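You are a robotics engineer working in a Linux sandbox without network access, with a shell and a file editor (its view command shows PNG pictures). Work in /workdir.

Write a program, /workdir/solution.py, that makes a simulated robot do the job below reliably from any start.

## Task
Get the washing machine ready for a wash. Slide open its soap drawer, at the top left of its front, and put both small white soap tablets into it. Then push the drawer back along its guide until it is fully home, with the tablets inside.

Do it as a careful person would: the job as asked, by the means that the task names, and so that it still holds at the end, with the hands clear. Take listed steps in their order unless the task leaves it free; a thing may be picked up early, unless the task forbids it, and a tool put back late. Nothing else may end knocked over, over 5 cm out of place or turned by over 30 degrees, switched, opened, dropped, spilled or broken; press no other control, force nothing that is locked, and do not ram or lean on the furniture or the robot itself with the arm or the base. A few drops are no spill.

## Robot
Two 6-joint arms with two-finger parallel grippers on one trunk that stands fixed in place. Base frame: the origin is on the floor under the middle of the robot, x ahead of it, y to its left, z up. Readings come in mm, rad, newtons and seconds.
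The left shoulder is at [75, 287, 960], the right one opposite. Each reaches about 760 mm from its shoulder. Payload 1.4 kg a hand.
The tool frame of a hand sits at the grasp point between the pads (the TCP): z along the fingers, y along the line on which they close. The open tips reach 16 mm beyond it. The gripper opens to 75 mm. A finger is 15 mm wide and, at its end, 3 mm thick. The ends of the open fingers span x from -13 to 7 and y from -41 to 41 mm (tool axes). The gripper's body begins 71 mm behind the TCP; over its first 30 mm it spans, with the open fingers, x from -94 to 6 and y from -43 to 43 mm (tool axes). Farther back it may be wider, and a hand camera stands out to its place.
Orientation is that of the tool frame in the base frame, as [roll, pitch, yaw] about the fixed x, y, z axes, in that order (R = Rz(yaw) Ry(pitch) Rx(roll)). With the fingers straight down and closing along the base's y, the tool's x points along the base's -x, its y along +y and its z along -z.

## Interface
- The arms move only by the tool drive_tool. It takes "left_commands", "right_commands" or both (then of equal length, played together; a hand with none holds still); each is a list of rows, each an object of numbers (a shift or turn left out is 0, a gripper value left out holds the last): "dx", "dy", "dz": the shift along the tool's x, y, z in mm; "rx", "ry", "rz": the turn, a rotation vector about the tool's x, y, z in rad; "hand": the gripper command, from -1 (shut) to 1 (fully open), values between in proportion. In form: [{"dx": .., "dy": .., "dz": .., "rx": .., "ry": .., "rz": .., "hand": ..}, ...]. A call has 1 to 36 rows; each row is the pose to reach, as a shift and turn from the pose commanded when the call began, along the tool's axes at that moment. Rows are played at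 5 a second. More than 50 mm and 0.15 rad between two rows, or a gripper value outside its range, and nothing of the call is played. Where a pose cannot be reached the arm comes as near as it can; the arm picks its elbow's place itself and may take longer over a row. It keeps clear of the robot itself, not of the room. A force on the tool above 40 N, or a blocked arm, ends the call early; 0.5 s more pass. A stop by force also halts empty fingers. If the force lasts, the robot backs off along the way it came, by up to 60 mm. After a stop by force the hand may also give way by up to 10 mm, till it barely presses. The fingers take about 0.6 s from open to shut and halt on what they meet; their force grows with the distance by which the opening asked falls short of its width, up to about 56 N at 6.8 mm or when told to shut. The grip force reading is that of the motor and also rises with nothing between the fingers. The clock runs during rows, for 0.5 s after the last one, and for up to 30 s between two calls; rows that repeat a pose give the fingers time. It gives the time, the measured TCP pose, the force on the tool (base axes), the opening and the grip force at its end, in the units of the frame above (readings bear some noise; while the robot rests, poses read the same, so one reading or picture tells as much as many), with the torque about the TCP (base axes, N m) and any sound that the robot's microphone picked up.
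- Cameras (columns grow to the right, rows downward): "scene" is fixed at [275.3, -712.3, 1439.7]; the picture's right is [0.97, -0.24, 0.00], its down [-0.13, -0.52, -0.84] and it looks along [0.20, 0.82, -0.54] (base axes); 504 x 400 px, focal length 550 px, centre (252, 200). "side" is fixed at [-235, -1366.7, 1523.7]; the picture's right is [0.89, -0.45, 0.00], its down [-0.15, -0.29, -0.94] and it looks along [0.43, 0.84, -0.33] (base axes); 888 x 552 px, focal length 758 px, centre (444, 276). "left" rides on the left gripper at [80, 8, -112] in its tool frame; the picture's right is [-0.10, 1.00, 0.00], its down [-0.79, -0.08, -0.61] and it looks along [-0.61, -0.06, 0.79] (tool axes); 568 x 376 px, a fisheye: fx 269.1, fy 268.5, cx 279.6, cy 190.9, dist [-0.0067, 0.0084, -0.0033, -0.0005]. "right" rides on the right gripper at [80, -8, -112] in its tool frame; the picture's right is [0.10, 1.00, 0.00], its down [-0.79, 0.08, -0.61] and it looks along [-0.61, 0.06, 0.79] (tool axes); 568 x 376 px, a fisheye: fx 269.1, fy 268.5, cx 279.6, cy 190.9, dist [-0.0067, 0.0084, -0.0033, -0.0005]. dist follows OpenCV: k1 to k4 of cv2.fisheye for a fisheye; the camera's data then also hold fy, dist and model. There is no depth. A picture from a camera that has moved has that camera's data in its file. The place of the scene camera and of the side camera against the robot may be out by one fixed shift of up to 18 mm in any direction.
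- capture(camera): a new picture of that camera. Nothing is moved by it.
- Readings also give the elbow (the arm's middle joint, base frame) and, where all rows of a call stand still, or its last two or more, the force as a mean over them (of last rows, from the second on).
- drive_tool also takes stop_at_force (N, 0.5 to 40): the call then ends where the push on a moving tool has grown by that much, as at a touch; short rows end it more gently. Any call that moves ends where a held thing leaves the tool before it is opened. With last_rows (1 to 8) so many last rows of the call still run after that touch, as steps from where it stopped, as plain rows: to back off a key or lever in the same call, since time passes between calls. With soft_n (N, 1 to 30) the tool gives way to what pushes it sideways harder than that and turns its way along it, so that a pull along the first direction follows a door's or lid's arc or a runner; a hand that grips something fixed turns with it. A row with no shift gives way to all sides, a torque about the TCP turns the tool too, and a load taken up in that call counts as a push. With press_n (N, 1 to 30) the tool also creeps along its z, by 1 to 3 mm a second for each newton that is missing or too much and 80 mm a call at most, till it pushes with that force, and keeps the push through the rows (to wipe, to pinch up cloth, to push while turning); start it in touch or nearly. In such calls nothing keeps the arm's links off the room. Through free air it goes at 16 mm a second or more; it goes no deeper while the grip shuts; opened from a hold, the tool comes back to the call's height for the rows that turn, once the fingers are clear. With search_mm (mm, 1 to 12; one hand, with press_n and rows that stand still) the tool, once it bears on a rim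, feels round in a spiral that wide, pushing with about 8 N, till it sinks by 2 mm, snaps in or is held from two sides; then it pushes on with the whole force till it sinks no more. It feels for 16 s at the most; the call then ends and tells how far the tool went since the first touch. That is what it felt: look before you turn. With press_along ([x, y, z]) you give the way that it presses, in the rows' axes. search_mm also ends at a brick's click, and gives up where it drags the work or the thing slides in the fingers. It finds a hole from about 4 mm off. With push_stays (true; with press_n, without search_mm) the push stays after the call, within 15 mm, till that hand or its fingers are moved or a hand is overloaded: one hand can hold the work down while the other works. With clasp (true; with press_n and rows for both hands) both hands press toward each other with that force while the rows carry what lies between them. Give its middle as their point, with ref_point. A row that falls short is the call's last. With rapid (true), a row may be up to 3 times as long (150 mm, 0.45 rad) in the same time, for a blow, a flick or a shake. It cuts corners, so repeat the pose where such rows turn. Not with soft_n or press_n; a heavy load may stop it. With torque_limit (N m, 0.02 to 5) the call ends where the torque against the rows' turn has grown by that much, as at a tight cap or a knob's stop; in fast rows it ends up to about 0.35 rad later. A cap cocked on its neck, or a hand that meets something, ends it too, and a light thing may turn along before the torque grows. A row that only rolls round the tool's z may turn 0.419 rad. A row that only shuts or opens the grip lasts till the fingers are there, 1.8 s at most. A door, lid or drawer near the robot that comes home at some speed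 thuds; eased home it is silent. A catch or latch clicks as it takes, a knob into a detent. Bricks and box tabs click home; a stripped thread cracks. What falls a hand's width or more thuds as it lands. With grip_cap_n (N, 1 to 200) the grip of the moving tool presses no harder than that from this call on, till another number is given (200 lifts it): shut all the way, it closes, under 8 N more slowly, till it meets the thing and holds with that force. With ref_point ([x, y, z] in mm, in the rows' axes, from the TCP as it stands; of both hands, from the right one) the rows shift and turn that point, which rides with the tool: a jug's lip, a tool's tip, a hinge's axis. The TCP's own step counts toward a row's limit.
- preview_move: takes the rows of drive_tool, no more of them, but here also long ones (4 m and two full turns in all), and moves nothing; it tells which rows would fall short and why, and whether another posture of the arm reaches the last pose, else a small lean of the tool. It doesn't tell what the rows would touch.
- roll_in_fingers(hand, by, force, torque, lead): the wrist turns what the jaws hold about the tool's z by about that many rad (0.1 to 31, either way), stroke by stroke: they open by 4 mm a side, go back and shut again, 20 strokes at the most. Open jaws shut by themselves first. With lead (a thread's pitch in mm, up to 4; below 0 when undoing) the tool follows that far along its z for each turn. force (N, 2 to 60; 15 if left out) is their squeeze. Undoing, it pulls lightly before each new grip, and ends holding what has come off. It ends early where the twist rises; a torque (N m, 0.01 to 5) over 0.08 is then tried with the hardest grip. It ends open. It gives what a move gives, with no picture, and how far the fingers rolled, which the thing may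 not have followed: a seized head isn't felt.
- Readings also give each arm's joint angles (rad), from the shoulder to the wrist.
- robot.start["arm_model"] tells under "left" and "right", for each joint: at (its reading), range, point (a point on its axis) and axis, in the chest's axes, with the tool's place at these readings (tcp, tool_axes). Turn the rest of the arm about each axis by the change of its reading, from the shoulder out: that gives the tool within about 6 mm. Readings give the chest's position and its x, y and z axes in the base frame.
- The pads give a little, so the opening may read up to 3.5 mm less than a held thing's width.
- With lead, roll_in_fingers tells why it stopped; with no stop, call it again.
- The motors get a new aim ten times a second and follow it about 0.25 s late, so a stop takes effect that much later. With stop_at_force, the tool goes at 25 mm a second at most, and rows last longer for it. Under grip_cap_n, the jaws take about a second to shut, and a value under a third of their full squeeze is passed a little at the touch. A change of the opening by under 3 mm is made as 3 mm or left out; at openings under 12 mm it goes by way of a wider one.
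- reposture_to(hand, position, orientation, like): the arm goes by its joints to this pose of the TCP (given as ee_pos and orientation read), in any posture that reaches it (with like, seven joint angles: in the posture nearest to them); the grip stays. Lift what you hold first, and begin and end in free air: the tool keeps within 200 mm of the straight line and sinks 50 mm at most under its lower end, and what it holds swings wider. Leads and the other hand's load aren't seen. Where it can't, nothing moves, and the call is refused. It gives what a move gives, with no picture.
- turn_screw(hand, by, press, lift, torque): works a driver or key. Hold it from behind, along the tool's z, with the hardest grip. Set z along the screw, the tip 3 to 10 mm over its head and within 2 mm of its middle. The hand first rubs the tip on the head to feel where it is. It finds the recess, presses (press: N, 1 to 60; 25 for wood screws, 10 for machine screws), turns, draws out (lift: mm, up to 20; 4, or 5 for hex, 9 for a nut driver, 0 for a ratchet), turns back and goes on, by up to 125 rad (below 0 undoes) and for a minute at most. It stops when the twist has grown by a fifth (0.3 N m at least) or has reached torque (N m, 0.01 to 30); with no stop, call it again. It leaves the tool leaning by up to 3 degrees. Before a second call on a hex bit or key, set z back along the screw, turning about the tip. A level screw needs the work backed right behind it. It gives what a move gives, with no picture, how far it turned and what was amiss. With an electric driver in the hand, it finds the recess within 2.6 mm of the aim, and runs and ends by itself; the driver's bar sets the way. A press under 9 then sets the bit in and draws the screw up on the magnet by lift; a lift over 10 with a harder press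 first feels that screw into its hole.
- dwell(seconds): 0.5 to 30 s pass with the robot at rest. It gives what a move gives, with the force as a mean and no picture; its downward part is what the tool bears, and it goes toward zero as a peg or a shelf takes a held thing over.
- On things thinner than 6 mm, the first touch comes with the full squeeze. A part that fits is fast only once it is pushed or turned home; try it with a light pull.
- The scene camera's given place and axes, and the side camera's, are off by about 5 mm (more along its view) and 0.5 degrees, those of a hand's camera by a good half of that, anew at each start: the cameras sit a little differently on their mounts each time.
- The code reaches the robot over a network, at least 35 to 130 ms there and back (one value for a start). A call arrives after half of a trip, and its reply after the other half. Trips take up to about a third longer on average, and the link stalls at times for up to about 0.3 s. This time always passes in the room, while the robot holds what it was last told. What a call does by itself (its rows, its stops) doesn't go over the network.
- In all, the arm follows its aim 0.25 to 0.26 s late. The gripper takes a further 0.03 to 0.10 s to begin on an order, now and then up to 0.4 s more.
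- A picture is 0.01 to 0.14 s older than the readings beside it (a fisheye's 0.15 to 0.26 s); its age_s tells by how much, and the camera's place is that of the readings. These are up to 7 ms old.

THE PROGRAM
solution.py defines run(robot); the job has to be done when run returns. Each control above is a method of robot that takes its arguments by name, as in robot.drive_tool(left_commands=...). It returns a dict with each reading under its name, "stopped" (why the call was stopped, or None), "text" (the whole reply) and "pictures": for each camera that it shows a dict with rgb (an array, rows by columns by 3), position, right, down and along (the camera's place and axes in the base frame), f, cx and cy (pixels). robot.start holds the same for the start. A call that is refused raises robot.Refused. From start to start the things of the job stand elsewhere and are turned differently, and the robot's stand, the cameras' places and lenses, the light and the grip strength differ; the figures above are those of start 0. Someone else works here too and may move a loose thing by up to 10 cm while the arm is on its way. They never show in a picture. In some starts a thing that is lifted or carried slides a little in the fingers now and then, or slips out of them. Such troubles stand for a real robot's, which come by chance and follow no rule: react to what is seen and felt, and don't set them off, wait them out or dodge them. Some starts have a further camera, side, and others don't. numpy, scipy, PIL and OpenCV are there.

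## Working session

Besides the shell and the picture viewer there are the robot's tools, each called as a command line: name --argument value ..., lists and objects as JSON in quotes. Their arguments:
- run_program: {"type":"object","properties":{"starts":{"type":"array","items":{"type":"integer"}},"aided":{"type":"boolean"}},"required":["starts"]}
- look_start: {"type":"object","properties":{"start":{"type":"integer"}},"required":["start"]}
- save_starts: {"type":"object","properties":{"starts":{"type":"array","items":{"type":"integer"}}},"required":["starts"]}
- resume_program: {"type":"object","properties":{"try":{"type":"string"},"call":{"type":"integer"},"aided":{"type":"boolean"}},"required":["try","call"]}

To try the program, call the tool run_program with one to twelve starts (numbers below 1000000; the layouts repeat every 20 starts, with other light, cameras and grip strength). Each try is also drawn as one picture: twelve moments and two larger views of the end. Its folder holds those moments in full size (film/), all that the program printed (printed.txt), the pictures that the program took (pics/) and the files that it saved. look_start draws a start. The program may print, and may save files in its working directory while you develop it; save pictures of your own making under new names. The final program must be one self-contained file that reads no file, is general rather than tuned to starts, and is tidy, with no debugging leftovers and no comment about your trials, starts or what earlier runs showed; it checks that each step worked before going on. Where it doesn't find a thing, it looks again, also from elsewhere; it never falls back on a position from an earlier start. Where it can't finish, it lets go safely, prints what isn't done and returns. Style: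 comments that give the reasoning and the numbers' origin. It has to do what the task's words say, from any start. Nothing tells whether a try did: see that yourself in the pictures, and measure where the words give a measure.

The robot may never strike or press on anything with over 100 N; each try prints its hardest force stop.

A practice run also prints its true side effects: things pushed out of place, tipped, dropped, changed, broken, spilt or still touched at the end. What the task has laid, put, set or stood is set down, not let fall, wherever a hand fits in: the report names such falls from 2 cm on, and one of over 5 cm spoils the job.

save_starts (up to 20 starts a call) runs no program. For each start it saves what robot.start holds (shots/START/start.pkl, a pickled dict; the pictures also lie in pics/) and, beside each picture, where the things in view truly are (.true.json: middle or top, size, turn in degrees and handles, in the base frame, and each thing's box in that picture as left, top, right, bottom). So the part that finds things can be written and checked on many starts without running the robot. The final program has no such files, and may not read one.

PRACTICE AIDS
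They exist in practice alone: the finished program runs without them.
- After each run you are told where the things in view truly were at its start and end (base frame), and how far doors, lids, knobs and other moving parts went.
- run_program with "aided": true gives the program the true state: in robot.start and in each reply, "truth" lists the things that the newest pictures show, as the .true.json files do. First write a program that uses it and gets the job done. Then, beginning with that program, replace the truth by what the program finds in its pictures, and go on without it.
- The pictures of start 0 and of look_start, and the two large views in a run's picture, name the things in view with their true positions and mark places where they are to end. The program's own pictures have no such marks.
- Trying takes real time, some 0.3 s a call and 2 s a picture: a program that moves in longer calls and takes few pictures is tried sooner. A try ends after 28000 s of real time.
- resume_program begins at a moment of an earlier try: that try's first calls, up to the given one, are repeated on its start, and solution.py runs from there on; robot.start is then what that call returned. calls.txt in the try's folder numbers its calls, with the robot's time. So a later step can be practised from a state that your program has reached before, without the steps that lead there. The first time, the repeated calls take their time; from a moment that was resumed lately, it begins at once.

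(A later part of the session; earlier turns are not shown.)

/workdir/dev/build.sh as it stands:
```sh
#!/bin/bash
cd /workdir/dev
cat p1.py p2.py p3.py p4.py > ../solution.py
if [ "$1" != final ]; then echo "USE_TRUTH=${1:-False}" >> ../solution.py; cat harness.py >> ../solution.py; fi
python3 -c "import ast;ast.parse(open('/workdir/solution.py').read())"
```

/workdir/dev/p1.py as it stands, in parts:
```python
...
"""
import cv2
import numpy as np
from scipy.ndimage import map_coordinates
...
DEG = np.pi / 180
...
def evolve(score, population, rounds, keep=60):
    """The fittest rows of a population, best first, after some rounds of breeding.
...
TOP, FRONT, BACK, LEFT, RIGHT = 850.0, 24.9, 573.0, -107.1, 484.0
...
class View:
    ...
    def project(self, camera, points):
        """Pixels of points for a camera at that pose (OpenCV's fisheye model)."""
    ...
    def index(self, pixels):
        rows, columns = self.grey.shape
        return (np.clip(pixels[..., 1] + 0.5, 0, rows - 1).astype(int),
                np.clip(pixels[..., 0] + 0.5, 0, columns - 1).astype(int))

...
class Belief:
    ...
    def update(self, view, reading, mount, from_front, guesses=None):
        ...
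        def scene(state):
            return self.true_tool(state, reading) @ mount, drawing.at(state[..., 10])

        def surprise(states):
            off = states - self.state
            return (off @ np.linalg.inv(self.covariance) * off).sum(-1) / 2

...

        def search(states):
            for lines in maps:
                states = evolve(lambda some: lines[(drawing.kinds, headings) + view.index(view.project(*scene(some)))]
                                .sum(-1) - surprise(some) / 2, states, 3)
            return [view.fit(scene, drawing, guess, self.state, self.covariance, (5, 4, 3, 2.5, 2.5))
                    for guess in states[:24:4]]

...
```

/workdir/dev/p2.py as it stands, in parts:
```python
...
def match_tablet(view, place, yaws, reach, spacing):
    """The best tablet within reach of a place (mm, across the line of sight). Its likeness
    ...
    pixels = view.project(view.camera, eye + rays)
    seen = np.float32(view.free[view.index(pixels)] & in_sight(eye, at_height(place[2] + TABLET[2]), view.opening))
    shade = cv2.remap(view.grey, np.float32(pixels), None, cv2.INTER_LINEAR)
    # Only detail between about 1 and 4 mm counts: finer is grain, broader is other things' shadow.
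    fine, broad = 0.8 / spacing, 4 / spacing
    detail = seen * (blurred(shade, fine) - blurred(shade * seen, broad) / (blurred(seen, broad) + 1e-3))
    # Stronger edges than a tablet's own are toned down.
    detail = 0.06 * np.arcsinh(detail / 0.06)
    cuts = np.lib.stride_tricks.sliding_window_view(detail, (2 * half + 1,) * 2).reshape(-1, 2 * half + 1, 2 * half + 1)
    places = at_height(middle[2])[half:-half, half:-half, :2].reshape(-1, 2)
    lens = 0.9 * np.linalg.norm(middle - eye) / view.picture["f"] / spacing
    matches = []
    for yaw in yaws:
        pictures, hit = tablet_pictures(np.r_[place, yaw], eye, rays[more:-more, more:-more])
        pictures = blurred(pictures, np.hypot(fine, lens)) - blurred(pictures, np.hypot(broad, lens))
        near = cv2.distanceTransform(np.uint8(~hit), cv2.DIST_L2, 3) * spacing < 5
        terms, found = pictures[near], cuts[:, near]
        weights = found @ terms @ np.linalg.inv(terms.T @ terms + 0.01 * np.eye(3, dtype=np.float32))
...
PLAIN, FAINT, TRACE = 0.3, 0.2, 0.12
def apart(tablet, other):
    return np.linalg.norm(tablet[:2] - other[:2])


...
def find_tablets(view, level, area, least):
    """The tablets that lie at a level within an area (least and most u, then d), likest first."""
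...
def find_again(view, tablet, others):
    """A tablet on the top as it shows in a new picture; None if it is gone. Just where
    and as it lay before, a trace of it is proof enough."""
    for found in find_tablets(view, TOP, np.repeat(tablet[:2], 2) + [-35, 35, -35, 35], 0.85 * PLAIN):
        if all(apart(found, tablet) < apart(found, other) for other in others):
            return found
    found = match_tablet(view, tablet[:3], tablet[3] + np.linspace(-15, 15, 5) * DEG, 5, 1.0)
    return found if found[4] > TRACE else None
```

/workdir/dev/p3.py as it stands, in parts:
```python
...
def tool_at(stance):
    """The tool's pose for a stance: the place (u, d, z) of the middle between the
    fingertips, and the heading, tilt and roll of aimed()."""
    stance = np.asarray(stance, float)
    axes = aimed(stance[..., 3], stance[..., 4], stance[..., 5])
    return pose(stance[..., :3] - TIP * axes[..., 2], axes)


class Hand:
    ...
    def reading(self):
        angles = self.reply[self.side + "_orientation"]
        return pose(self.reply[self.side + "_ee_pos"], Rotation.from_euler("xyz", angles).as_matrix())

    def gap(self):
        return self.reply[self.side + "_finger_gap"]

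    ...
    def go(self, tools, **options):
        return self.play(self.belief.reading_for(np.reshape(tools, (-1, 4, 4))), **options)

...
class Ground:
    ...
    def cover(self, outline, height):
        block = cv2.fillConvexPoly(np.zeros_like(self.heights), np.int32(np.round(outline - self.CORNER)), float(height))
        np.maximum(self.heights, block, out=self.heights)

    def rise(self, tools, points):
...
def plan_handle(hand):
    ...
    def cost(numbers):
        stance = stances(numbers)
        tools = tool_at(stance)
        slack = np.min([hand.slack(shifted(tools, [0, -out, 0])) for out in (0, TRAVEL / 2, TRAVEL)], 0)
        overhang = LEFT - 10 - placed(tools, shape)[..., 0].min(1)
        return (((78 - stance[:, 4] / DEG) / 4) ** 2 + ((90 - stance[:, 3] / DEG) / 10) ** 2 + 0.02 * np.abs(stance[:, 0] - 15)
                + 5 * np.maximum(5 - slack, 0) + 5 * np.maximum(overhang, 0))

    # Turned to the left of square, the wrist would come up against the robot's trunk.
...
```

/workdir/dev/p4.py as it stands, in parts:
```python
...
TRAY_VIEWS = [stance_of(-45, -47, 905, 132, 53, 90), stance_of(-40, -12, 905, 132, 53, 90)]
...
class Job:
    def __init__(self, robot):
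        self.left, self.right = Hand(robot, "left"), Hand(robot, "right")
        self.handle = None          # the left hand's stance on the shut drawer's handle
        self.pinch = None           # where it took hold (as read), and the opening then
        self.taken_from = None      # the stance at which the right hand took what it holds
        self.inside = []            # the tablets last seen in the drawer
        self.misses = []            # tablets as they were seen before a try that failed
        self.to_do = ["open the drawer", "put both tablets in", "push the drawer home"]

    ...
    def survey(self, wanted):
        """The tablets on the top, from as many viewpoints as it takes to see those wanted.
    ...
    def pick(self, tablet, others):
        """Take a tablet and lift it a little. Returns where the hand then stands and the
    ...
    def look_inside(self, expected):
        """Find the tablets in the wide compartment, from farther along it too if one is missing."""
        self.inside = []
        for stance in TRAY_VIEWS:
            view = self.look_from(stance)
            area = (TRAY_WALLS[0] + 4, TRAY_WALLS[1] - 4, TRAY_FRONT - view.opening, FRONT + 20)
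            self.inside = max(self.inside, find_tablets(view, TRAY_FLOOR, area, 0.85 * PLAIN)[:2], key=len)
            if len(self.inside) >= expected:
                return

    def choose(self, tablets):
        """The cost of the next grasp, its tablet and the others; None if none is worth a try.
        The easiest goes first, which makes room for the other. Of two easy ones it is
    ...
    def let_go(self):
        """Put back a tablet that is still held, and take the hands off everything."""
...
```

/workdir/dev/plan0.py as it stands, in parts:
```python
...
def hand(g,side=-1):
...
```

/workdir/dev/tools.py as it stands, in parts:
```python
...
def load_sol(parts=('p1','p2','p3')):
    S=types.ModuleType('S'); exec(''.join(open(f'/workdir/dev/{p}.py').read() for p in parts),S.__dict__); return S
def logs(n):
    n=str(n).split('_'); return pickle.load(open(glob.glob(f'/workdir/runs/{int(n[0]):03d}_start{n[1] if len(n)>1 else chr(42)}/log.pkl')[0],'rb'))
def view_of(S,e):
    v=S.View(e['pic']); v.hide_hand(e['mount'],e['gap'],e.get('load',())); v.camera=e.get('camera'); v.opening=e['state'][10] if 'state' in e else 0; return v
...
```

```bash
cd /workdir/dev; python3 - <<'E'
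import re
def sub(f,a,b):
    s=open(f).read(); assert s.count(a)==1,(f,a,s.count(a)); open(f,'w').write(s.replace(a,b))
sub('p2.py','''    for found in find_tablets(view, TOP, np.repeat(tablet[:2], 2) + [-35, 35, -35, 35], 0.85 * PLAIN):
        if all(apart(found, tablet) < apart(found, other) for other in others):
            return found
    found = match_tablet(view, tablet[:3], tablet[3] + np.linspace(-15, 15, 5) * DEG, 5, 1.0)
    return found if found[4] > TRACE else None
''','''    unmoved = match_tablet(view, tablet[:3], tablet[3] + np.linspace(-15, 15, 5) * DEG, 5, 1.0)
    for found in find_tablets(view, TOP, np.repeat(tablet[:2], 2) + [-35, 35, -35, 35], 0.85 * PLAIN):
        # One corner alone also fits a tablet that lies crosswise, so a turn needs clear proof.
        believable = abs(np.sin(found[3] - tablet[3])) < 0.5 or found[4] > 1.4 * unmoved[4]
        if believable and all(apart(found, tablet) < apart(found, other) for other in others):
            return found
    return unmoved if unmoved[4] > TRACE else None
''')
sub('p2.py','''    cuts = np.lib.stride_tricks.sliding_window_view(detail, (2 * half + 1,) * 2).reshape(-1, 2 * half + 1, 2 * half + 1)
''','''    size = (2 * half + 1,) * 2
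    cuts = np.lib.stride_tricks.sliding_window_view(detail, size).reshape(-1, *size)
''')
sub('p1.py','''        def search(states):
            for lines in maps:
                states = evolve(lambda some: lines[(drawing.kinds, headings) + view.index(view.project(*scene(some)))]
                                .sum(-1) - surprise(some) / 2, states, 3)
''','''        def on_lines(lines, states):
            rows, columns = view.index(view.project(*scene(states)))
            return lines[drawing.kinds, headings, rows, columns].sum(-1) - surprise(states) / 2

        def search(states):
            for lines in maps:
                states = evolve(partial(on_lines, lines), states, 3)
''')
sub('p1.py','''import cv2
import numpy''','''from copy import deepcopy
from functools import partial

import cv2
import numpy''')
sub('p4.py','''        self.inside = []
        for stance in TRAY_VIEWS:
''','''        hand, self.inside = self.right, []
        known = deepcopy(hand.belief), hand.looked_from
        for stance in TRAY_VIEWS:
''')
sub('p4.py','''            if len(self.inside) >= expected:
                return
''','''            if len(self.inside) >= expected:
                break
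        # The drawer's parallel walls are easily taken for each other, so these looks are not built on.
        hand.belief, hand.looked_from = known
''')
sub('p3.py','''        block = cv2.fillConvexPoly(np.zeros_like(self.heights), np.int32(np.round(outline - self.CORNER)), float(height))
        np.maximum(self.heights, block, out=self.heights)
''','''        cells = np.int32(np.round(outline - self.CORNER))
        block = cv2.fillConvexPoly(np.zeros_like(self.heights), cells, float(height))
        np.maximum(self.heights, block, out=self.heights)
''')
sub('p3.py','''        return (((78 - stance[:, 4] / DEG) / 4) ** 2 + ((90 - stance[:, 3] / DEG) / 10) ** 2 + 0.02 * np.abs(stance[:, 0] - 15)
                + 5 * np.maximum(5 - slack, 0) + 5 * np.maximum(overhang, 0))
''','''        return (((78 - stance[:, 4] / DEG) / 4) ** 2 + ((90 - stance[:, 3] / DEG) / 10) ** 2
                + 0.02 * np.abs(stance[:, 0] - 15) + 5 * np.maximum(5 - slack, 0) + 5 * np.maximum(overhang, 0))
''')
E
./build.sh final; awk 'length>118{print FILENAME":"FNR": "length}' p1.py p2.py p3.py p4.py; python3 -m pyflakes ../solution.py 2>&1 | head; 
cat > t_a2.py <<'E'
from tools import *
S=load_sol(('p1','p2'))
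for run,i in (('26_323',11),('26_330',11),('19_218',12),('19_218',16),('19_218',20)):
    L=logs(run); e=L[i]; level,area,got=e['finds'][0]; c=np.array([area[:2].mean(),area[2:].mean()])
    prev=[np.r_[x,.5][:5] for q in L[:i] for lv,a,g in q['finds'] if lv>800 for x in g]
    t=min(reversed(prev),key=lambda t:round(np.linalg.norm(t[:2]-c),1))
    r=S.find_again(view_of(S,e),t,[])
    print(run,i,t*[1,1,1,57.3,100],None if r is None else r*[1,1,1,57.3,100])
E
python3 t_a2.py
```

```text
p3.py:313: 119
p3.py:361: 120
p4.py:255: 120
python3.13: No module named pyflakes
26_323 11 [ -2.3  78.9 850.   90.   56.8] [  1.1  80.1 850.   90.   28.6]
26_330 11 [ 98.   62.9 850.   90.   61.4] [ 69.3  71.9 850.   90.   53. ]
19_218 12 [ 54.7  40.7 850.  165.   50. ] [ 55.3  43.7 850.  157.5  14.2]
19_218 16 [ 53.6  40.5 850.  172.5  50. ] [ 53.9  44.4 850.  165.   24.6]
19_218 20 [ 53.7  40.4 850.  165.   50. ] [ 56.1  43.9 850.  157.5  22.9]
```

```bash
cd /workdir/dev; python3 - <<'E'
import ast,re,collections
s=open('../solution.py').read(); t=ast.parse(s)
names=set()
for n in ast.walk(t):
    if isinstance(n,(ast.FunctionDef,ast.ClassDef)): names.add(n.name)
    if isinstance(n,ast.Name) and isinstance(n.ctx,ast.Store): names.add(n.id)
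    if isinstance(n,ast.Attribute) and isinstance(n.ctx,ast.Store): names.add(n.attr)
    if isinstance(n,ast.arg): names.add(n.arg)
for n in sorted(names):
    if len(re.findall(r'\b'+n+r'\b',s))<2: print('once',n)
for f in ast.walk(t):
    if isinstance(f,ast.FunctionDef):
        st={n.id for n in ast.walk(f) if isinstance(n,ast.Name) and isinstance(n.ctx,ast.Store)}|{a.arg for a in f.args.args}
        ld={n.id for n in ast.walk(f) if isinstance(n,ast.Name) and isinstance(n.ctx,ast.Load)}
        u=st-ld-{'_','self'}
        if u: print(f.name,u)
E
cat mkexp.py; cat e8.py; sed 's/  */ /g' ../runs/026_start323/trace.txt | grep -E "LOOK" | sed 's/state.*//' | cut -c1-120
```

```text
"""python3 mkexp.py 12_107 12 body.py : solution.py = p1..p4 + harness + restore at log entry idx + body"""
import sys,re,glob
from tools import *
name,idx,body=sys.argv[1],int(sys.argv[2]),sys.argv[3]
L=logs(name); e=L[idx]; a,b=name.split('_')
tr=open(f'/workdir/runs/{int(a):03d}_start{b}/trace.txt').read().splitlines()
def lag(side):
    ls=[l for l in tr if re.match(r'\d+ \d+s '+side,l) and int(l.split()[0])<e['n']]
    return [float(x) for x in re.search(r'lag \[(.*?)\]',ls[-1]).group(1).split()]
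el=[x for x in L[:idx+1] if x['side']=='left' and 'state' in x][-1]
src=''.join(open(f'/workdir/dev/{p}.py').read() for p in ('p1','p2','p3','p4'))+'USE_TRUTH=False\n'+open('harness.py').read()
src+=f'''
def restore(p):
    TRUTH.update({{'M':np.array({e['M'].tolist() if e['M'] is not None else 0})}} if {e['M'] is not None} else {{}})
    job=Job.__new__(Job)
    for side,state,mount,lag in (('right',{e['state'].tolist()},{e['mount'].tolist()},{lag('r')}),('left',{el['state'].tolist()},{el['mount'].tolist()},{lag('l')})):
        h=Hand.__new__(Hand); h.robot,h.side,h.reply=p,side,p.start; h.looked_from=h.reading(); h.command=shifted(h.reading(),-np.array(lag)); h.stopped=False
        h.mount=np.array(mount); h.mount_match=1; h.belief=Belief(state,np.ones(11)); h.belief.covariance=np.array({e['cov'].tolist()}); setattr(job,side,h)
    job.taken_from=None; job.inside=[]; job.misses=[]; job.pinch=None; job.to_do=[]
    return job
def truth(job,tag=''):
    job.right.robot.capture(camera='scene' if tag.startswith('S') else 'right'); t=[x for x in job.right.robot.tabs if x[2]>840]
    print(tag,'true',[np.r_[x[:3],np.degrees(x[3])%180,x[4]] for x in t]); return [x[:4] for x in t]
def tip(h): t=h.tool(); return t[:3,3]+16*t[:3,2]
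def run(robot):
    p=Proxy(robot)
    try: body(restore(p))
    except Exception: print(traceback.format_exc()[-900:])
    open('trace.txt','w').write('\\n'.join(TXT).replace('array','')); pickle.dump(LOG,open('log.pkl','wb'))
'''+open(body).read()
open('/workdir/solution.py','w').write(src); print('resume at call',e['n'])
def body(job):
    job.opening=lambda: 200.
    job.inside=[np.array([-41.2,-71.7,741,82.5*DEG,.5])]
    for _ in range(5):
        c=job.choose(job.survey(1))
        if c is None: break
        cost,t,o=c; R=np.linalg.norm(placed(pose([666,-44,0],yawed(-135*DEG)),[t[:3]])[0,:2]-[60,-300])
        print('cost %.0f'%cost,t[:2],np.degrees(t[3])%180,'R %.0f'%R)
        if cost<10: break
        job.draw_near(t,o); job.misses.append(t)
4 LOOK 1 l open_drawer<_run_code match 0.64 jump [-6.2 7.9 -9.7] [ 1.5 -4.5 -1.1] 
6 LOOK 2 l look_at_handle<take_handle match 0.59 jump [-4.4 2.4 3.3] [2.7 0.1 0.5] 
8 LOOK 3 l take_handle<open_drawer match 0.50 jump [ 1.6 -1.3 0.3] [ 0.5 0.1 -0.6] 
17 LOOK 4 r look_from<survey match 0.78 jump [ 1.4 -1.3 16.8] [-0. -3.2 1.2] 
19 LOOK 5 r approach<pick match 0.90 jump [0.7 0.7 3.2] [-0.4 0.2 0.3] 
21 LOOK 6 r approach<pick match 0.93 jump [ 0.7 0.7 -0.3] [-0.1 0.1 -0.1] 
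33 LOOK 7 r deliver<load_tablets match 0.61 jump [ 3.8 5. -4.9] [ 2.1 1. -0.6] 
46 LOOK 8 r look_from<look_inside match 0.61 jump [-2.9 2.7 13.2] [-3.5 1.4 0.6] 
48 LOOK 9 r look_from<survey match 0.71 jump [ 1.2 8.5 -3.7] [ 1.4 -3.3 -0.4] 
50 LOOK 10 r approach<pick match 0.78 jump [-1.6 1.2 5.8] [ 1.4 0.6 -0.5] 
52 LOOK 11 r approach<pick match 0.84 jump [-0.5 0.2 -1. ] [-0. -0. -0.1] 
64 LOOK 12 r deliver<load_tablets match 0.78 jump [ 3.1 1.1 -3.9] [0. 0.3 0.3] 
75 LOOK 13 r look_from<look_inside match 0.69 jump [ 0.4 -0.7 9. ] [-3.1 2. 0.3] 
91 LOOK 14 l look_at_handle<shut_drawer match 0.60 jump [ 0.4 -1.1 1. ] [ 0.4 0. -0.5] 
```

```bash
cd /workdir/dev; cat > e9.py <<'E'
def body(job):
    job.pinch=(job.left.reading()[:3,3],200.)
    c=job.choose(job.survey(1)); cost,t,o=c; print('before',t*[1,1,1,57.3,100])
    g=job.pick(t,o); print('picked',g is not None)
    job.right.go(tool_at(np.r_[-30,FRONT+10,TOP+30,g[0][3:]]))
    job.let_go()
    print('after',[t*[1,1,1,57.3,100] for t in job.survey(1)], job.right.gap(), job.left.gap())
E
python3 mkexp.py 26_323 9 e9.py
```

```text
resume at call 48
```

resume_program --try "026_start323" --call 48

```text
start 323: the program ran to its end; ended at 130 s after 30 calls; force stops 0; side effects: none; picture: runs/027_start323/film.png
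truly, at the start (base frame, mm): washing machine soap drawer middle [737.0, -121.0, 770.0], slid to 0.0 (shut 0.0, open 200.0); dishwasher tablet middle [721.0, -99.0, 857.0], turned -45.0 degrees; dishwasher tablet middle [682.0, -125.0, 857.0], turned 75.0 degrees; bread board middle [346.0, 460.0, 1165.0], turned -45.0 degrees; washing machine power button middle [441.0, -299.0, 760.0], slid to -0.0 (shut 0.0, open 2.0); washing machine start button middle [367.0, -374.0, 760.0], slid to -0.0 (shut 0.0, open 2.0); washing machine program dial middle [545.0, -184.0, 776.0], turned to -0.0 degrees (shut 0.0, open 315.0)
truly, at the end (base frame, mm): washing machine soap drawer middle [598.0, 18.0, 770.0], slid to 197.3 (shut 0.0, open 200.0); dishwasher tablet middle [721.0, -105.0, 857.0], turned -59.0 degrees; washing machine soap drawer inside top [645.0, 33.0, 741.0], turned -135.0 degrees; dishwasher tablet middle [638.0, 42.0, 748.0], turned 133.0 degrees; washing machine program dial middle [545.0, -184.0, 776.0], turned to -0.0 degrees (shut 0.0, open 315.0); washing machine power button middle [441.0, -299.0, 760.0], slid to -0.0 (shut 0.0, open 2.0); face cloth middle [723.0, -368.0, 853.0], its own corners [[501.0, -365.0, 853.0], [713.0, -581.0, 853.0], [934.0, -372.0, 853.0], [721.0, -156.0, 853.0]], 100% lying open; washing machine start button middle [367.0, -374.0, 760.0], slid to -0.0 (shut 0.0, open 2.0)
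truly, parts that move: washing machine soap drawer slides from 0 (shut) to 200 (open) mm: 0 at the start, 0 to 197.3 on the way, 197.3 at the end; washing machine power button slides from 0 (shut) to 2 (open) mm: -0 at the start, -0 to -0 on the way, -0 at the end; washing machine start button slides from 0 (shut) to 2 (open) mm: -0 at the start, -0 to -0 on the way, -0 at the end; washing machine program dial turns from 0 (shut) to 315 (open) degrees: -0 at the start, -0 to -0 on the way, -0 at the end; washing machine door turns from 0 (shut) to 130 (open) degrees: 0 at the start, 0 to 0 on the way, 0 at the end
before [ -1.5  77.2 850.   90.   64.4]
picked True
after [array([  3.4,  81.2, 850. ,  75. ,  71. ])] 75.0 49.9
```

```bash
cd /workdir/dev; for i in 1 2 3 4; do cp p$i.py p${i}_r28.bak; done; ./build.sh; tail -3 ../solution.py | cut -c1-80
```

```text
    except Exception: note(traceback.format_exc()); print(traceback.format_exc()
    open('trace.txt', 'w').write('\n'.join(TXT).replace('array', '')); pickle.du
    print('calls', p.n, 'looks', len(LOG), 'real %.0fs' % (time.time() - t0), 'l
```

run_program --starts '[400,401,402,403,404,405,406,407,408,409,410,411]'

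```text
start 400: the program ran to its end; ended at 208 s after 123 calls; force stops 0; side effects: none; picture: runs/028_start400/film.png
truly, at the start (base frame, mm): washing machine soap drawer middle [667.0, -121.0, 770.0], slid to 0.0 (shut 0.0, open 200.0); dishwasher tablet middle [638.0, -90.0, 857.0], turned -112.0 degrees; dishwasher tablet middle [559.0, -177.0, 857.0], turned -159.0 degrees; washing machine power button middle [370.0, -299.0, 760.0], slid to -0.0 (shut 0.0, open 2.0); washing machine program dial middle [474.0, -184.0, 776.0], turned to -0.0 degrees (shut 0.0, open 315.0); washing machine start button middle [296.0, -374.0, 760.0], slid to -0.0 (shut 0.0, open 2.0); bread board middle [275.0, 460.0, 1165.0], turned -45.0 degrees; face cloth middle [652.0, -368.0, 853.0], its own corners [[430.0, -365.0, 853.0], [642.0, -581.0, 853.0], [863.0, -372.0, 853.0], [651.0, -156.0, 853.0]], 100% lying open
truly, at the end (base frame, mm): washing machine soap drawer middle [667.0, -121.0, 770.0], slid to 0.0 (shut 0.0, open 200.0); dishwasher tablet middle [697.0, -89.0, 748.0], turned -139.0 degrees; dishwasher tablet middle [731.0, -126.0, 748.0], turned -137.0 degrees; washing machine program dial middle [474.0, -184.0, 776.0], turned to -0.0 degrees (shut 0.0, open 315.0); washing machine power button middle [370.0, -299.0, 760.0], slid to -0.0 (shut 0.0, open 2.0); washing machine start button middle [296.0, -374.0, 760.0], slid to -0.0 (shut 0.0, open 2.0); face cloth middle [652.0, -368.0, 853.0], its own corners [[430.0, -365.0, 853.0], [642.0, -581.0, 853.0], [863.0, -372.0, 853.0], [651.0, -156.0, 853.0]], 100% lying open
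truly, parts that move: washing machine soap drawer slides from 0 (shut) to 200 (open) mm: 0 at the start, 0 to 198.4 on the way, 0 at the end; washing machine power button slides from 0 (shut) to 2 (open) mm: -0 at the start, -0 to -0 on the way, -0 at the end; washing machine program dial turns from 0 (shut) to 315 (open) degrees: -0 at the start, -0 to -0 on the way, -0 at the end; washing machine start button slides from 0 (shut) to 2 (open) mm: -0 at the start, -0 to -0 on the way, -0 at the end; washing machine door turns from 0 (shut) to 130 (open) degrees: 0 at the start, 0 to 0 on the way, 0 at the end
Done: both tablets are in the drawer, and it is home.
calls 123 looks 18 real 484s low matches []

start 401: the program ran to its end; ended at 175 s after 99 calls; force stops 0; side effects: none; picture: runs/028_start401/film.png
truly, at the start (base frame, mm): washing machine soap drawer middle [702.0, -156.0, 770.0], slid to 0.0 (shut 0.0, open 200.0); dishwasher tablet middle [687.0, -109.0, 857.0], turned 113.0 degrees; dishwasher tablet middle [613.0, -191.0, 857.0], turned -126.0 degrees; washing machine start button middle [332.0, -409.0, 760.0], slid to -0.0 (shut 0.0, open 2.0); washing machine power button middle [406.0, -335.0, 760.0], slid to -0.0 (shut 0.0, open 2.0); bread board middle [311.0, 424.0, 1165.0], turned -45.0 degrees; washing machine program dial middle [510.0, -219.0, 776.0], turned to -0.0 degrees (shut 0.0, open 315.0)
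truly, at the end (base frame, mm): washing machine soap drawer middle [702.0, -156.0, 770.0], slid to 0.0 (shut 0.0, open 200.0); dishwasher tablet middle [728.0, -127.0, 748.0], turned 134.0 degrees; dishwasher tablet middle [761.0, -162.0, 748.0], turned -142.0 degrees; washing machine program dial middle [510.0, -219.0, 776.0], turned to -0.0 degrees (shut 0.0, open 315.0); washing machine power button middle [406.0, -335.0, 760.0], slid to -0.0 (shut 0.0, open 2.0); washing machine start button middle [332.0, -409.0, 760.0], slid to -0.0 (shut 0.0, open 2.0); face cloth middle [687.0, -403.0, 853.0], its own corners [[466.0, -401.0, 853.0], [678.0, -616.0, 853.0], [898.0, -407.0, 853.0], [686.0, -192.0, 853.0]], 100% lying open
truly, parts that move: washing machine soap drawer slides from 0 (shut) to 200 (open) mm: 0 at the start, 0 to 197.4 on the way, 0 at the end; washing machine start button slides from 0 (shut) to 2 (open) mm: -0 at the start, -0 to -0 on the way, -0 at the end; washing machine power button slides from 0 (shut) to 2 (open) mm: -0 at the start, -0 to -0 on the way, -0 at the end; washing machine program dial turns from 0 (shut) to 315 (open) degrees: -0 at the start, -0 to -0 on the way, -0 at the end; washing machine door turns from 0 (shut) to 130 (open) degrees: 0 at the start, 0 to 0 on the way, 0 at the end
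Done: both tablets are in the drawer, and it is home.
calls 99 looks 15 real 422s low matches []

start 402: the program ran to its end; ended at 174 s after 100 calls; force stops 1, the hardest at 40 N; side effects: none; picture: runs/028_start402/film.png
truly, at the start (base frame, mm): washing machine soap drawer middle [773.0, -156.0, 770.0], slid to 0.0 (shut 0.0, open 200.0); dishwasher tablet middle [735.0, -135.0, 857.0], turned 10.0 degrees; dishwasher tablet middle [663.0, -207.0, 857.0], turned 119.0 degrees; washing machine power button middle [477.0, -335.0, 760.0], slid to -0.0 (shut 0.0, open 2.0); washing machine start button middle [402.0, -409.0, 760.0], slid to -0.0 (shut 0.0, open 2.0); bread board middle [381.0, 424.0, 1165.0], turned -45.0 degrees; washing machine program dial middle [580.0, -219.0, 776.0], turned to -0.0 degrees (shut 0.0, open 315.0)
truly, at the end (base frame, mm): washing machine soap drawer middle [773.0, -156.0, 770.0], slid to 0.0 (shut 0.0, open 200.0); dishwasher tablet middle [805.0, -121.0, 748.0], turned 41.0 degrees; dishwasher tablet middle [830.0, -156.0, 748.0], turned 128.0 degrees; washing machine program dial middle [580.0, -219.0, 776.0], turned to -0.0 degrees (shut 0.0, open 315.0); washing machine power button middle [477.0, -335.0, 760.0], slid to -0.0 (shut 0.0, open 2.0); washing machine start button middle [402.0, -409.0, 760.0], slid to -0.0 (shut 0.0, open 2.0); face cloth middle [758.0, -403.0, 853.0], its own corners [[536.0, -401.0, 853.0], [749.0, -616.0, 853.0], [969.0, -407.0, 853.0], [757.0, -192.0, 853.0]], 100% lying open; washing machine door middle [581.0, -230.0, 442.0], turned to 0.0 degrees (shut 0.0, open 130.0)
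truly, parts that move: washing machine soap drawer slides from 0 (shut) to 200 (open) mm: 0 at the start, 0 to 197.9 on the way, 0 at the end; washing machine power button slides from 0 (shut) to 2 (open) mm: -0 at the start, -0 to -0 on the way, -0 at the end; washing machine start button slides from 0 (shut) to 2 (open) mm: -0 at the start, -0 to -0 on the way, -0 at the end; washing machine program dial turns from 0 (shut) to 315 (open) degrees: -0 at the start, -0 to -0 on the way, -0 at the end; washing machine door turns from 0 (shut) to 130 (open) degrees: 0 at the start, 0 to 0 on the way, 0 at the end
Done: both tablets are in the drawer, and it is home.
calls 100 looks 15 real 405s low matches []

start 403: the program ran to its end; ended at 170 s after 93 calls; force stops 0; side effects: none; picture: runs/028_start403/film.png
truly, at the start (base frame, mm): washing machine soap drawer middle [737.0, -121.0, 770.0], slid to 0.0 (shut 0.0, open 200.0); dishwasher tablet middle [721.0, -99.0, 857.0], turned -45.0 degrees; dishwasher tablet middle [682.0, -125.0, 857.0], turned 74.0 degrees; washing machine start button middle [367.0, -374.0, 760.0], slid to -0.0 (shut 0.0, open 2.0); bread board middle [346.0, 459.0, 1165.0], turned -45.0 degrees; washing machine power button middle [441.0, -300.0, 760.0], slid to -0.0 (shut 0.0, open 2.0)
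truly, at the end (base frame, mm): washing machine soap drawer middle [737.0, -121.0, 770.0], slid to 0.0 (shut 0.0, open 200.0); dishwasher tablet middle [796.0, -119.0, 748.0], turned -54.0 degrees; dishwasher tablet middle [765.0, -87.0, 748.0], turned 137.0 degrees; washing machine program dial middle [545.0, -184.0, 776.0], turned to -0.0 degrees (shut 0.0, open 315.0); washing machine power button middle [441.0, -300.0, 760.0], slid to -0.0 (shut 0.0, open 2.0); washing machine start button middle [367.0, -374.0, 760.0], slid to -0.0 (shut 0.0, open 2.0); face cloth middle [723.0, -368.0, 853.0], its own corners [[501.0, -365.0, 853.0], [713.0, -581.0, 853.0], [933.0, -372.0, 853.0], [721.0, -157.0, 853.0]], 100% lying open
truly, parts that move: washing machine soap drawer slides from 0 (shut) to 200 (open) mm: 0 at the start, 0 to 196.8 on the way, 0 at the end; washing machine start button slides from 0 (shut) to 2 (open) mm: -0 at the start, -0 to -0 on the way, -0 at the end; washing machine power button slides from 0 (shut) to 2 (open) mm: -0 at the start, -0 to -0 on the way, -0 at the end; washing machine program dial turns from 0 (shut) to 315 (open) degrees: -0 at the start, -0 to -0 on the way, -0 at the end; washing machine door turns from 0 (shut) to 130 (open) degrees: 0 at the start, 0 to 0 on the way, 0 at the end
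Done: both tablets are in the drawer, and it is home.
calls 93 looks 15 real 396s low matches []

start 404: the program ran to its end; ended at 205 s after 115 calls; force stops 0; side effects: none; picture: runs/028_start404/film.png
truly, at the start (base frame, mm): washing machine soap drawer middle [737.0, -121.0, 770.0], slid to 0.0 (shut 0.0, open 200.0); dishwasher tablet middle [735.0, -92.0, 857.0], turned -65.0 degrees; dishwasher tablet middle [685.0, -134.0, 857.0], turned 75.0 degrees; washing machine power button middle [441.0, -299.0, 760.0], slid to -0.0 (shut 0.0, open 2.0); bread board middle [346.0, 460.0, 1165.0], turned -45.0 degrees; washing machine start button middle [367.0, -374.0, 760.0], slid to -0.0 (shut 0.0, open 2.0); washing machine program dial middle [545.0, -184.0, 776.0], turned to -0.0 degrees (shut 0.0, open 315.0)
truly, at the end (base frame, mm): washing machine soap drawer middle [737.0, -121.0, 770.0], slid to 0.0 (shut 0.0, open 200.0); dishwasher tablet middle [770.0, -88.0, 748.0], turned -44.0 degrees; dishwasher tablet middle [801.0, -123.0, 748.0], turned 131.0 degrees; washing machine program dial middle [545.0, -184.0, 776.0], turned to -0.0 degrees (shut 0.0, open 315.0); washing machine power button middle [441.0, -299.0, 760.0], slid to -0.0 (shut 0.0, open 2.0); washing machine start button middle [367.0, -374.0, 760.0], slid to -0.0 (shut 0.0, open 2.0); face cloth middle [723.0, -368.0, 853.0], its own corners [[501.0, -365.0, 853.0], [713.0, -581.0, 853.0], [934.0, -372.0, 853.0], [721.0, -156.0, 853.0]], 100% lying open
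truly, parts that move: washing machine soap drawer slides from 0 (shut) to 200 (open) mm: 0 at the start, 0 to 197.7 on the way, 0 at the end; washing machine power button slides from 0 (shut) to 2 (open) mm: -0 at the start, -0 to -0 on the way, -0 at the end; washing machine start button slides from 0 (shut) to 2 (open) mm: -0 at the start, -0 to -0 on the way, -0 at the end; washing machine program dial turns from 0 (shut) to 315 (open) degrees: -0 at the start, -0 to -0 on the way, -0 at the end; washing machine door turns from 0 (shut) to 130 (open) degrees: 0 at the start, 0 to 0 on the way, 0 at the end
Done: both tablets are in the drawer, and it is home.
calls 115 looks 20 real 480s low matches []

start 405: the program ran to its end; ended at 181 s after 103 calls; force stops 0; side effects: none; picture: runs/028_start405/film.png
truly, at the start (base frame, mm): washing machine soap drawer middle [667.0, -192.0, 770.0], slid to 0.0 (shut 0.0, open 200.0); dishwasher tablet middle [612.0, -167.0, 857.0], turned 73.0 degrees; dishwasher tablet middle [556.0, -249.0, 857.0], turned -110.0 degrees; bread board middle [275.0, 389.0, 1165.0], turned -45.0 degrees; washing machine program dial middle [474.0, -255.0, 776.0], turned to -0.0 degrees (shut 0.0, open 315.0); washing machine power button middle [370.0, -370.0, 760.0], slid to -0.0 (shut 0.0, open 2.0); washing machine start button middle [296.0, -444.0, 760.0], slid to -0.0 (shut 0.0, open 2.0)
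truly, at the end (base frame, mm): washing machine soap drawer middle [667.0, -192.0, 770.0], slid to 0.0 (shut 0.0, open 200.0); dishwasher tablet middle [697.0, -155.0, 748.0], turned 44.0 degrees; dishwasher tablet middle [728.0, -193.0, 748.0], turned -136.0 degrees; washing machine program dial middle [474.0, -255.0, 776.0], turned to -0.0 degrees (shut 0.0, open 315.0); washing machine power button middle [370.0, -370.0, 760.0], slid to -0.0 (shut 0.0, open 2.0); washing machine start button middle [296.0, -444.0, 760.0], slid to -0.0 (shut 0.0, open 2.0); face cloth middle [652.0, -438.0, 853.0], its own corners [[430.0, -436.0, 853.0], [643.0, -652.0, 853.0], [863.0, -442.0, 853.0], [651.0, -227.0, 853.0]], 100% lying open
truly, parts that move: washing machine soap drawer slides from 0 (shut) to 200 (open) mm: 0 at the start, 0 to 197.7 on the way, 0 at the end; washing machine program dial turns from 0 (shut) to 315 (open) degrees: -0 at the start, -0 to -0 on the way, -0 at the end; washing machine power button slides from 0 (shut) to 2 (open) mm: -0 at the start, -0 to -0 on the way, -0 at the end; washing machine start button slides from 0 (shut) to 2 (open) mm: -0 at the start, -0 to -0 on the way, -0 at the end; washing machine door turns from 0 (shut) to 130 (open) degrees: 0 at the start, 0 to 0 on the way, 0 at the end
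Done: both tablets are in the drawer, and it is home.
calls 103 looks 15 real 434s low matches []

start 406: the program ran to its end; ended at 172 s after 100 calls; force stops 0; side effects: none; picture: runs/028_start406/film.png
truly, at the start (base frame, mm): washing machine soap drawer middle [737.0, -121.0, 770.0], slid to 0.0 (shut 0.0, open 200.0); dishwasher tablet middle [732.0, -119.0, 857.0], turned 175.0 degrees; dishwasher tablet middle [674.0, -157.0, 857.0], turned 92.0 degrees; washing machine power button middle [441.0, -299.0, 760.0], slid to -0.0 (shut 0.0, open 2.0); washing machine start button middle [367.0, -374.0, 760.0], slid to -0.0 (shut 0.0, open 2.0); washing machine program dial middle [545.0, -184.0, 776.0], turned to -0.0 degrees (shut 0.0, open 315.0); bread board middle [346.0, 460.0, 1165.0], turned -45.0 degrees
truly, at the end (base frame, mm): washing machine soap drawer middle [737.0, -121.0, 770.0], slid to 0.0 (shut 0.0, open 200.0); dishwasher tablet middle [761.0, -89.0, 748.0], turned -138.0 degrees; dishwasher tablet middle [794.0, -121.0, 748.0], turned 131.0 degrees; washing machine program dial middle [545.0, -184.0, 776.0], turned to -0.0 degrees (shut 0.0, open 315.0); washing machine power button middle [441.0, -299.0, 760.0], slid to -0.0 (shut 0.0, open 2.0); washing machine start button middle [367.0, -374.0, 760.0], slid to -0.0 (shut 0.0, open 2.0); face cloth middle [723.0, -368.0, 853.0], its own corners [[501.0, -365.0, 853.0], [713.0, -581.0, 853.0], [934.0, -372.0, 853.0], [721.0, -156.0, 853.0]], 100% lying open
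truly, parts that move: washing machine soap drawer slides from 0 (shut) to 200 (open) mm: 0 at the start, 0 to 196.1 on the way, 0 at the end; washing machine power button slides from 0 (shut) to 2 (open) mm: -0 at the start, -0 to -0 on the way, -0 at the end; washing machine start button slides from 0 (shut) to 2 (open) mm: -0 at the start, -0 to -0 on the way, -0 at the end; washing machine program dial turns from 0 (shut) to 315 (open) degrees: -0 at the start, -0 to -0 on the way, -0 at the end; washing machine door turns from 0 (shut) to 130 (open) degrees: 0 at the start, 0 to 0 on the way, 0 at the end
Done: both tablets are in the drawer, and it is home.
calls 100 looks 15 real 397s low matches []

start 407: the program ran to its end; ended at 180 s after 102 calls; force stops 0; side effects: none; picture: runs/028_start407/film.png
truly, at the start (base frame, mm): washing machine soap drawer middle [737.0, -192.0, 770.0], slid to 0.0 (shut 0.0, open 200.0); dishwasher tablet middle [740.0, -172.0, 857.0], turned -124.0 degrees; dishwasher tablet middle [661.0, -251.0, 857.0], turned -140.0 degrees; washing machine power button middle [441.0, -370.0, 760.0], slid to -0.0 (shut 0.0, open 2.0); washing machine program dial middle [545.0, -255.0, 776.0], turned to -0.0 degrees (shut 0.0, open 315.0); washing machine start button middle [367.0, -445.0, 760.0], slid to -0.0 (shut 0.0, open 2.0); bread board middle [346.0, 389.0, 1165.0], turned -45.0 degrees
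truly, at the end (base frame, mm): washing machine soap drawer middle [737.0, -192.0, 770.0], slid to 0.0 (shut 0.0, open 200.0); dishwasher tablet middle [793.0, -191.0, 748.0], turned -46.0 degrees; dishwasher tablet middle [760.0, -158.0, 748.0], turned -134.0 degrees; washing machine program dial middle [545.0, -255.0, 776.0], turned to -0.0 degrees (shut 0.0, open 315.0); washing machine power button middle [441.0, -370.0, 760.0], slid to -0.0 (shut 0.0, open 2.0); washing machine start button middle [367.0, -445.0, 760.0], slid to -0.0 (shut 0.0, open 2.0); face cloth middle [723.0, -439.0, 853.0], its own corners [[501.0, -436.0, 853.0], [713.0, -652.0, 853.0], [933.0, -443.0, 853.0], [721.0, -227.0, 853.0]], 100% lying open; washing machine door middle [545.0, -266.0, 442.0], turned to 0.0 degrees (shut 0.0, open 130.0)
truly, parts that move: washing machine soap drawer slides from 0 (shut) to 200 (open) mm: 0 at the start, 0 to 200 on the way, 0 at the end; washing machine power button slides from 0 (shut) to 2 (open) mm: -0 at the start, -0 to -0 on the way, -0 at the end; washing machine program dial turns from 0 (shut) to 315 (open) degrees: -0 at the start, -0 to -0 on the way, -0 at the end; washing machine start button slides from 0 (shut) to 2 (open) mm: -0 at the start, -0 to -0 on the way, -0 at the end; washing machine door turns from 0 (shut) to 130 (open) degrees: 0 at the start, 0 to 0 on the way, 0 at the end
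Done: both tablets are in the drawer, and it is home.
calls 102 looks 15 real 410s low matches []

start 408: the program ran to its end; ended at 169 s after 94 calls; force stops 0; side effects: none; picture: runs/028_start408/film.png
truly, at the start (base frame, mm): washing machine soap drawer middle [737.0, -121.0, 770.0], slid to 0.0 (shut 0.0, open 200.0); dishwasher tablet middle [718.0, -106.0, 857.0], turned -22.0 degrees; dishwasher tablet middle [609.0, -213.0, 857.0], turned -85.0 degrees; washing machine power button middle [441.0, -299.0, 760.0], slid to -0.0 (shut 0.0, open 2.0); washing machine start button middle [367.0, -374.0, 760.0], slid to -0.0 (shut 0.0, open 2.0); washing machine program dial middle [545.0, -184.0, 776.0], turned to -0.0 degrees (shut 0.0, open 315.0); bread board middle [346.0, 460.0, 1165.0], turned -45.0 degrees
truly, at the end (base frame, mm): washing machine soap drawer middle [737.0, -121.0, 770.0], slid to 0.0 (shut 0.0, open 200.0); dishwasher tablet middle [765.0, -84.0, 748.0], turned 47.0 degrees; dishwasher tablet middle [800.0, -115.0, 748.0], turned -44.0 degrees; washing machine program dial middle [545.0, -184.0, 776.0], turned to -0.0 degrees (shut 0.0, open 315.0); washing machine power button middle [441.0, -299.0, 760.0], slid to -0.0 (shut 0.0, open 2.0); washing machine start button middle [367.0, -374.0, 760.0], slid to -0.0 (shut 0.0, open 2.0); face cloth middle [723.0, -368.0, 853.0], its own corners [[501.0, -365.0, 853.0], [713.0, -581.0, 853.0], [934.0, -372.0, 853.0], [721.0, -156.0, 853.0]], 100% lying open
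truly, parts that move: washing machine soap drawer slides from 0 (shut) to 200 (open) mm: 0 at the start, 0 to 196.9 on the way, 0 at the end; washing machine power button slides from 0 (shut) to 2 (open) mm: -0 at the start, -0 to -0 on the way, -0 at the end; washing machine start button slides from 0 (shut) to 2 (open) mm: -0 at the start, -0 to -0 on the way, -0 at the end; washing machine program dial turns from 0 (shut) to 315 (open) degrees: -0 at the start, -0 to -0 on the way, -0 at the end; washing machine door turns from 0 (shut) to 130 (open) degrees: 0 at the start, 0 to 0 on the way, 0 at the end
Done: both tablets are in the drawer, and it is home.
calls 94 looks 15 real 404s low matches []

start 409: the program ran to its end; ended at 182 s after 101 calls; force stops 0; side effects: none; picture: runs/028_start409/film.png
truly, at the start (base frame, mm): washing machine soap drawer middle [702.0, -156.0, 770.0], slid to 0.0 (shut 0.0, open 200.0); dishwasher tablet middle [675.0, -133.0, 857.0], turned -102.0 degrees; dishwasher tablet middle [564.0, -229.0, 857.0], turned 24.0 degrees; washing machine start button middle [332.0, -409.0, 760.0], slid to -0.0 (shut 0.0, open 2.0); washing machine power button middle [406.0, -335.0, 760.0], slid to -0.0 (shut 0.0, open 2.0); bread board middle [311.0, 424.0, 1165.0], turned -45.0 degrees; washing machine program dial middle [510.0, -219.0, 776.0], turned to -0.0 degrees (shut 0.0, open 315.0)
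truly, at the end (base frame, mm): washing machine soap drawer middle [702.0, -156.0, 770.0], slid to 0.0 (shut 0.0, open 200.0); dishwasher tablet middle [732.0, -128.0, 748.0], turned -47.0 degrees; dishwasher tablet middle [766.0, -161.0, 748.0], turned 45.0 degrees; washing machine program dial middle [510.0, -219.0, 776.0], turned to -0.0 degrees (shut 0.0, open 315.0); washing machine power button middle [406.0, -335.0, 760.0], slid to -0.0 (shut 0.0, open 2.0); washing machine start button middle [332.0, -409.0, 760.0], slid to -0.0 (shut 0.0, open 2.0); face cloth middle [687.0, -403.0, 853.0], its own corners [[466.0, -401.0, 853.0], [678.0, -616.0, 853.0], [898.0, -407.0, 853.0], [686.0, -192.0, 853.0]], 100% lying open
truly, parts that move: washing machine soap drawer slides from 0 (shut) to 200 (open) mm: 0 at the start, 0 to 197.3 on the way, 0 at the end; washing machine start button slides from 0 (shut) to 2 (open) mm: -0 at the start, -0 to -0 on the way, -0 at the end; washing machine power button slides from 0 (shut) to 2 (open) mm: -0 at the start, -0 to -0 on the way, -0 at the end; washing machine program dial turns from 0 (shut) to 315 (open) degrees: -0 at the start, -0 to -0 on the way, -0 at the end; washing machine door turns from 0 (shut) to 130 (open) degrees: 0 at the start, 0 to 0 on the way, 0 at the end
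Done: both tablets are in the drawer, and it is home.
calls 101 looks 15 real 427s low matches []

start 410: the program ran to its end; ended at 170 s after 89 calls; force stops 0; side effects: none; picture: runs/028_start410/film.png
truly, at the start (base frame, mm): washing machine soap drawer middle [773.0, -156.0, 770.0], slid to 0.0 (shut 0.0, open 200.0); dishwasher tablet middle [723.0, -122.0, 857.0], turned 115.0 degrees; dishwasher tablet middle [677.0, -195.0, 857.0], turned 134.0 degrees; washing machine power button middle [477.0, -335.0, 760.0], slid to -0.0 (shut 0.0, open 2.0); washing machine start button middle [402.0, -409.0, 760.0], slid to -0.0 (shut 0.0, open 2.0); bread board middle [381.0, 424.0, 1165.0], turned -45.0 degrees; washing machine program dial middle [580.0, -219.0, 776.0], turned to -0.0 degrees (shut 0.0, open 315.0)
truly, at the end (base frame, mm): washing machine soap drawer middle [773.0, -156.0, 770.0], slid to 0.0 (shut 0.0, open 200.0); dishwasher tablet middle [805.0, -126.0, 748.0], turned 133.0 degrees; dishwasher tablet middle [836.0, -157.0, 748.0], turned -146.0 degrees; washing machine program dial middle [580.0, -219.0, 776.0], turned to -0.0 degrees (shut 0.0, open 315.0); washing machine power button middle [477.0, -335.0, 760.0], slid to -0.0 (shut 0.0, open 2.0); washing machine start button middle [402.0, -409.0, 760.0], slid to -0.0 (shut 0.0, open 2.0); face cloth middle [758.0, -403.0, 853.0], its own corners [[536.0, -401.0, 853.0], [749.0, -616.0, 853.0], [969.0, -407.0, 853.0], [757.0, -192.0, 853.0]], 100% lying open; washing machine door middle [581.0, -230.0, 442.0], turned to 0.0 degrees (shut 0.0, open 130.0)
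truly, parts that move: washing machine soap drawer slides from 0 (shut) to 200 (open) mm: 0 at the start, 0 to 200 on the way, 0 at the end; washing machine power button slides from 0 (shut) to 2 (open) mm: -0 at the start, -0 to -0 on the way, -0 at the end; washing machine start button slides from 0 (shut) to 2 (open) mm: -0 at the start, -0 to -0 on the way, -0 at the end; washing machine program dial turns from 0 (shut) to 315 (open) degrees: -0 at the start, -0 to -0 on the way, -0 at the end; washing machine door turns from 0 (shut) to 130 (open) degrees: 0 at the start, 0 to 0 on the way, 0 at the end
Done: both tablets are in the drawer, and it is home.
calls 89 looks 15 real 403s low matches []

start 411: the program ran to its end; ended at 171 s after 93 calls; force stops 0; side effects: none; picture: runs/028_start411/film.png
truly, at the start (base frame, mm): washing machine soap drawer middle [737.0, -121.0, 770.0], slid to 0.0 (shut 0.0, open 200.0); dishwasher tablet middle [742.0, -102.0, 857.0], turned -125.0 degrees; dishwasher tablet middle [682.0, -146.0, 857.0], turned 107.0 degrees; washing machine start button middle [367.0, -374.0, 760.0], slid to -0.0 (shut 0.0, open 2.0); washing machine power button middle [441.0, -299.0, 760.0], slid to -0.0 (shut 0.0, open 2.0); bread board middle [346.0, 460.0, 1165.0], turned -45.0 degrees
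truly, at the end (base frame, mm): washing machine soap drawer middle [737.0, -121.0, 770.0], slid to 0.0 (shut 0.0, open 200.0); dishwasher tablet middle [820.0, -131.0, 748.0], turned -56.0 degrees; dishwasher tablet middle [779.0, -94.0, 748.0], turned 128.0 degrees; washing machine program dial middle [545.0, -184.0, 776.0], turned to -0.0 degrees (shut 0.0, open 315.0); washing machine power button middle [441.0, -299.0, 760.0], slid to -0.0 (shut 0.0, open 2.0); washing machine start button middle [367.0, -374.0, 760.0], slid to -0.0 (shut 0.0, open 2.0); face cloth middle [723.0, -368.0, 853.0], its own corners [[501.0, -365.0, 853.0], [713.0, -581.0, 853.0], [934.0, -372.0, 853.0], [721.0, -156.0, 853.0]], 100% lying open; washing machine door middle [545.0, -195.0, 442.0], turned to 0.0 degrees (shut 0.0, open 130.0)
truly, parts that move: washing machine soap drawer slides from 0 (shut) to 200 (open) mm: 0 at the start, 0 to 194.5 on the way, 0 at the end; washing machine start button slides from 0 (shut) to 2 (open) mm: -0 at the start, -0 to -0 on the way, -0 at the end; washing machine power button slides from 0 (shut) to 2 (open) mm: -0 at the start, -0 to -0 on the way, -0 at the end; washing machine program dial turns from 0 (shut) to 315 (open) degrees: -0 at the start, -0 to -0 on the way, -0 at the end; washing machine door turns from 0 (shut) to 130 (open) degrees: 0 at the start, 0 to 0 on the way, 0 at the end
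Done: both tablets are in the drawer, and it is home.
calls 93 looks 15 real 407s low matches ['3:0.44']
```

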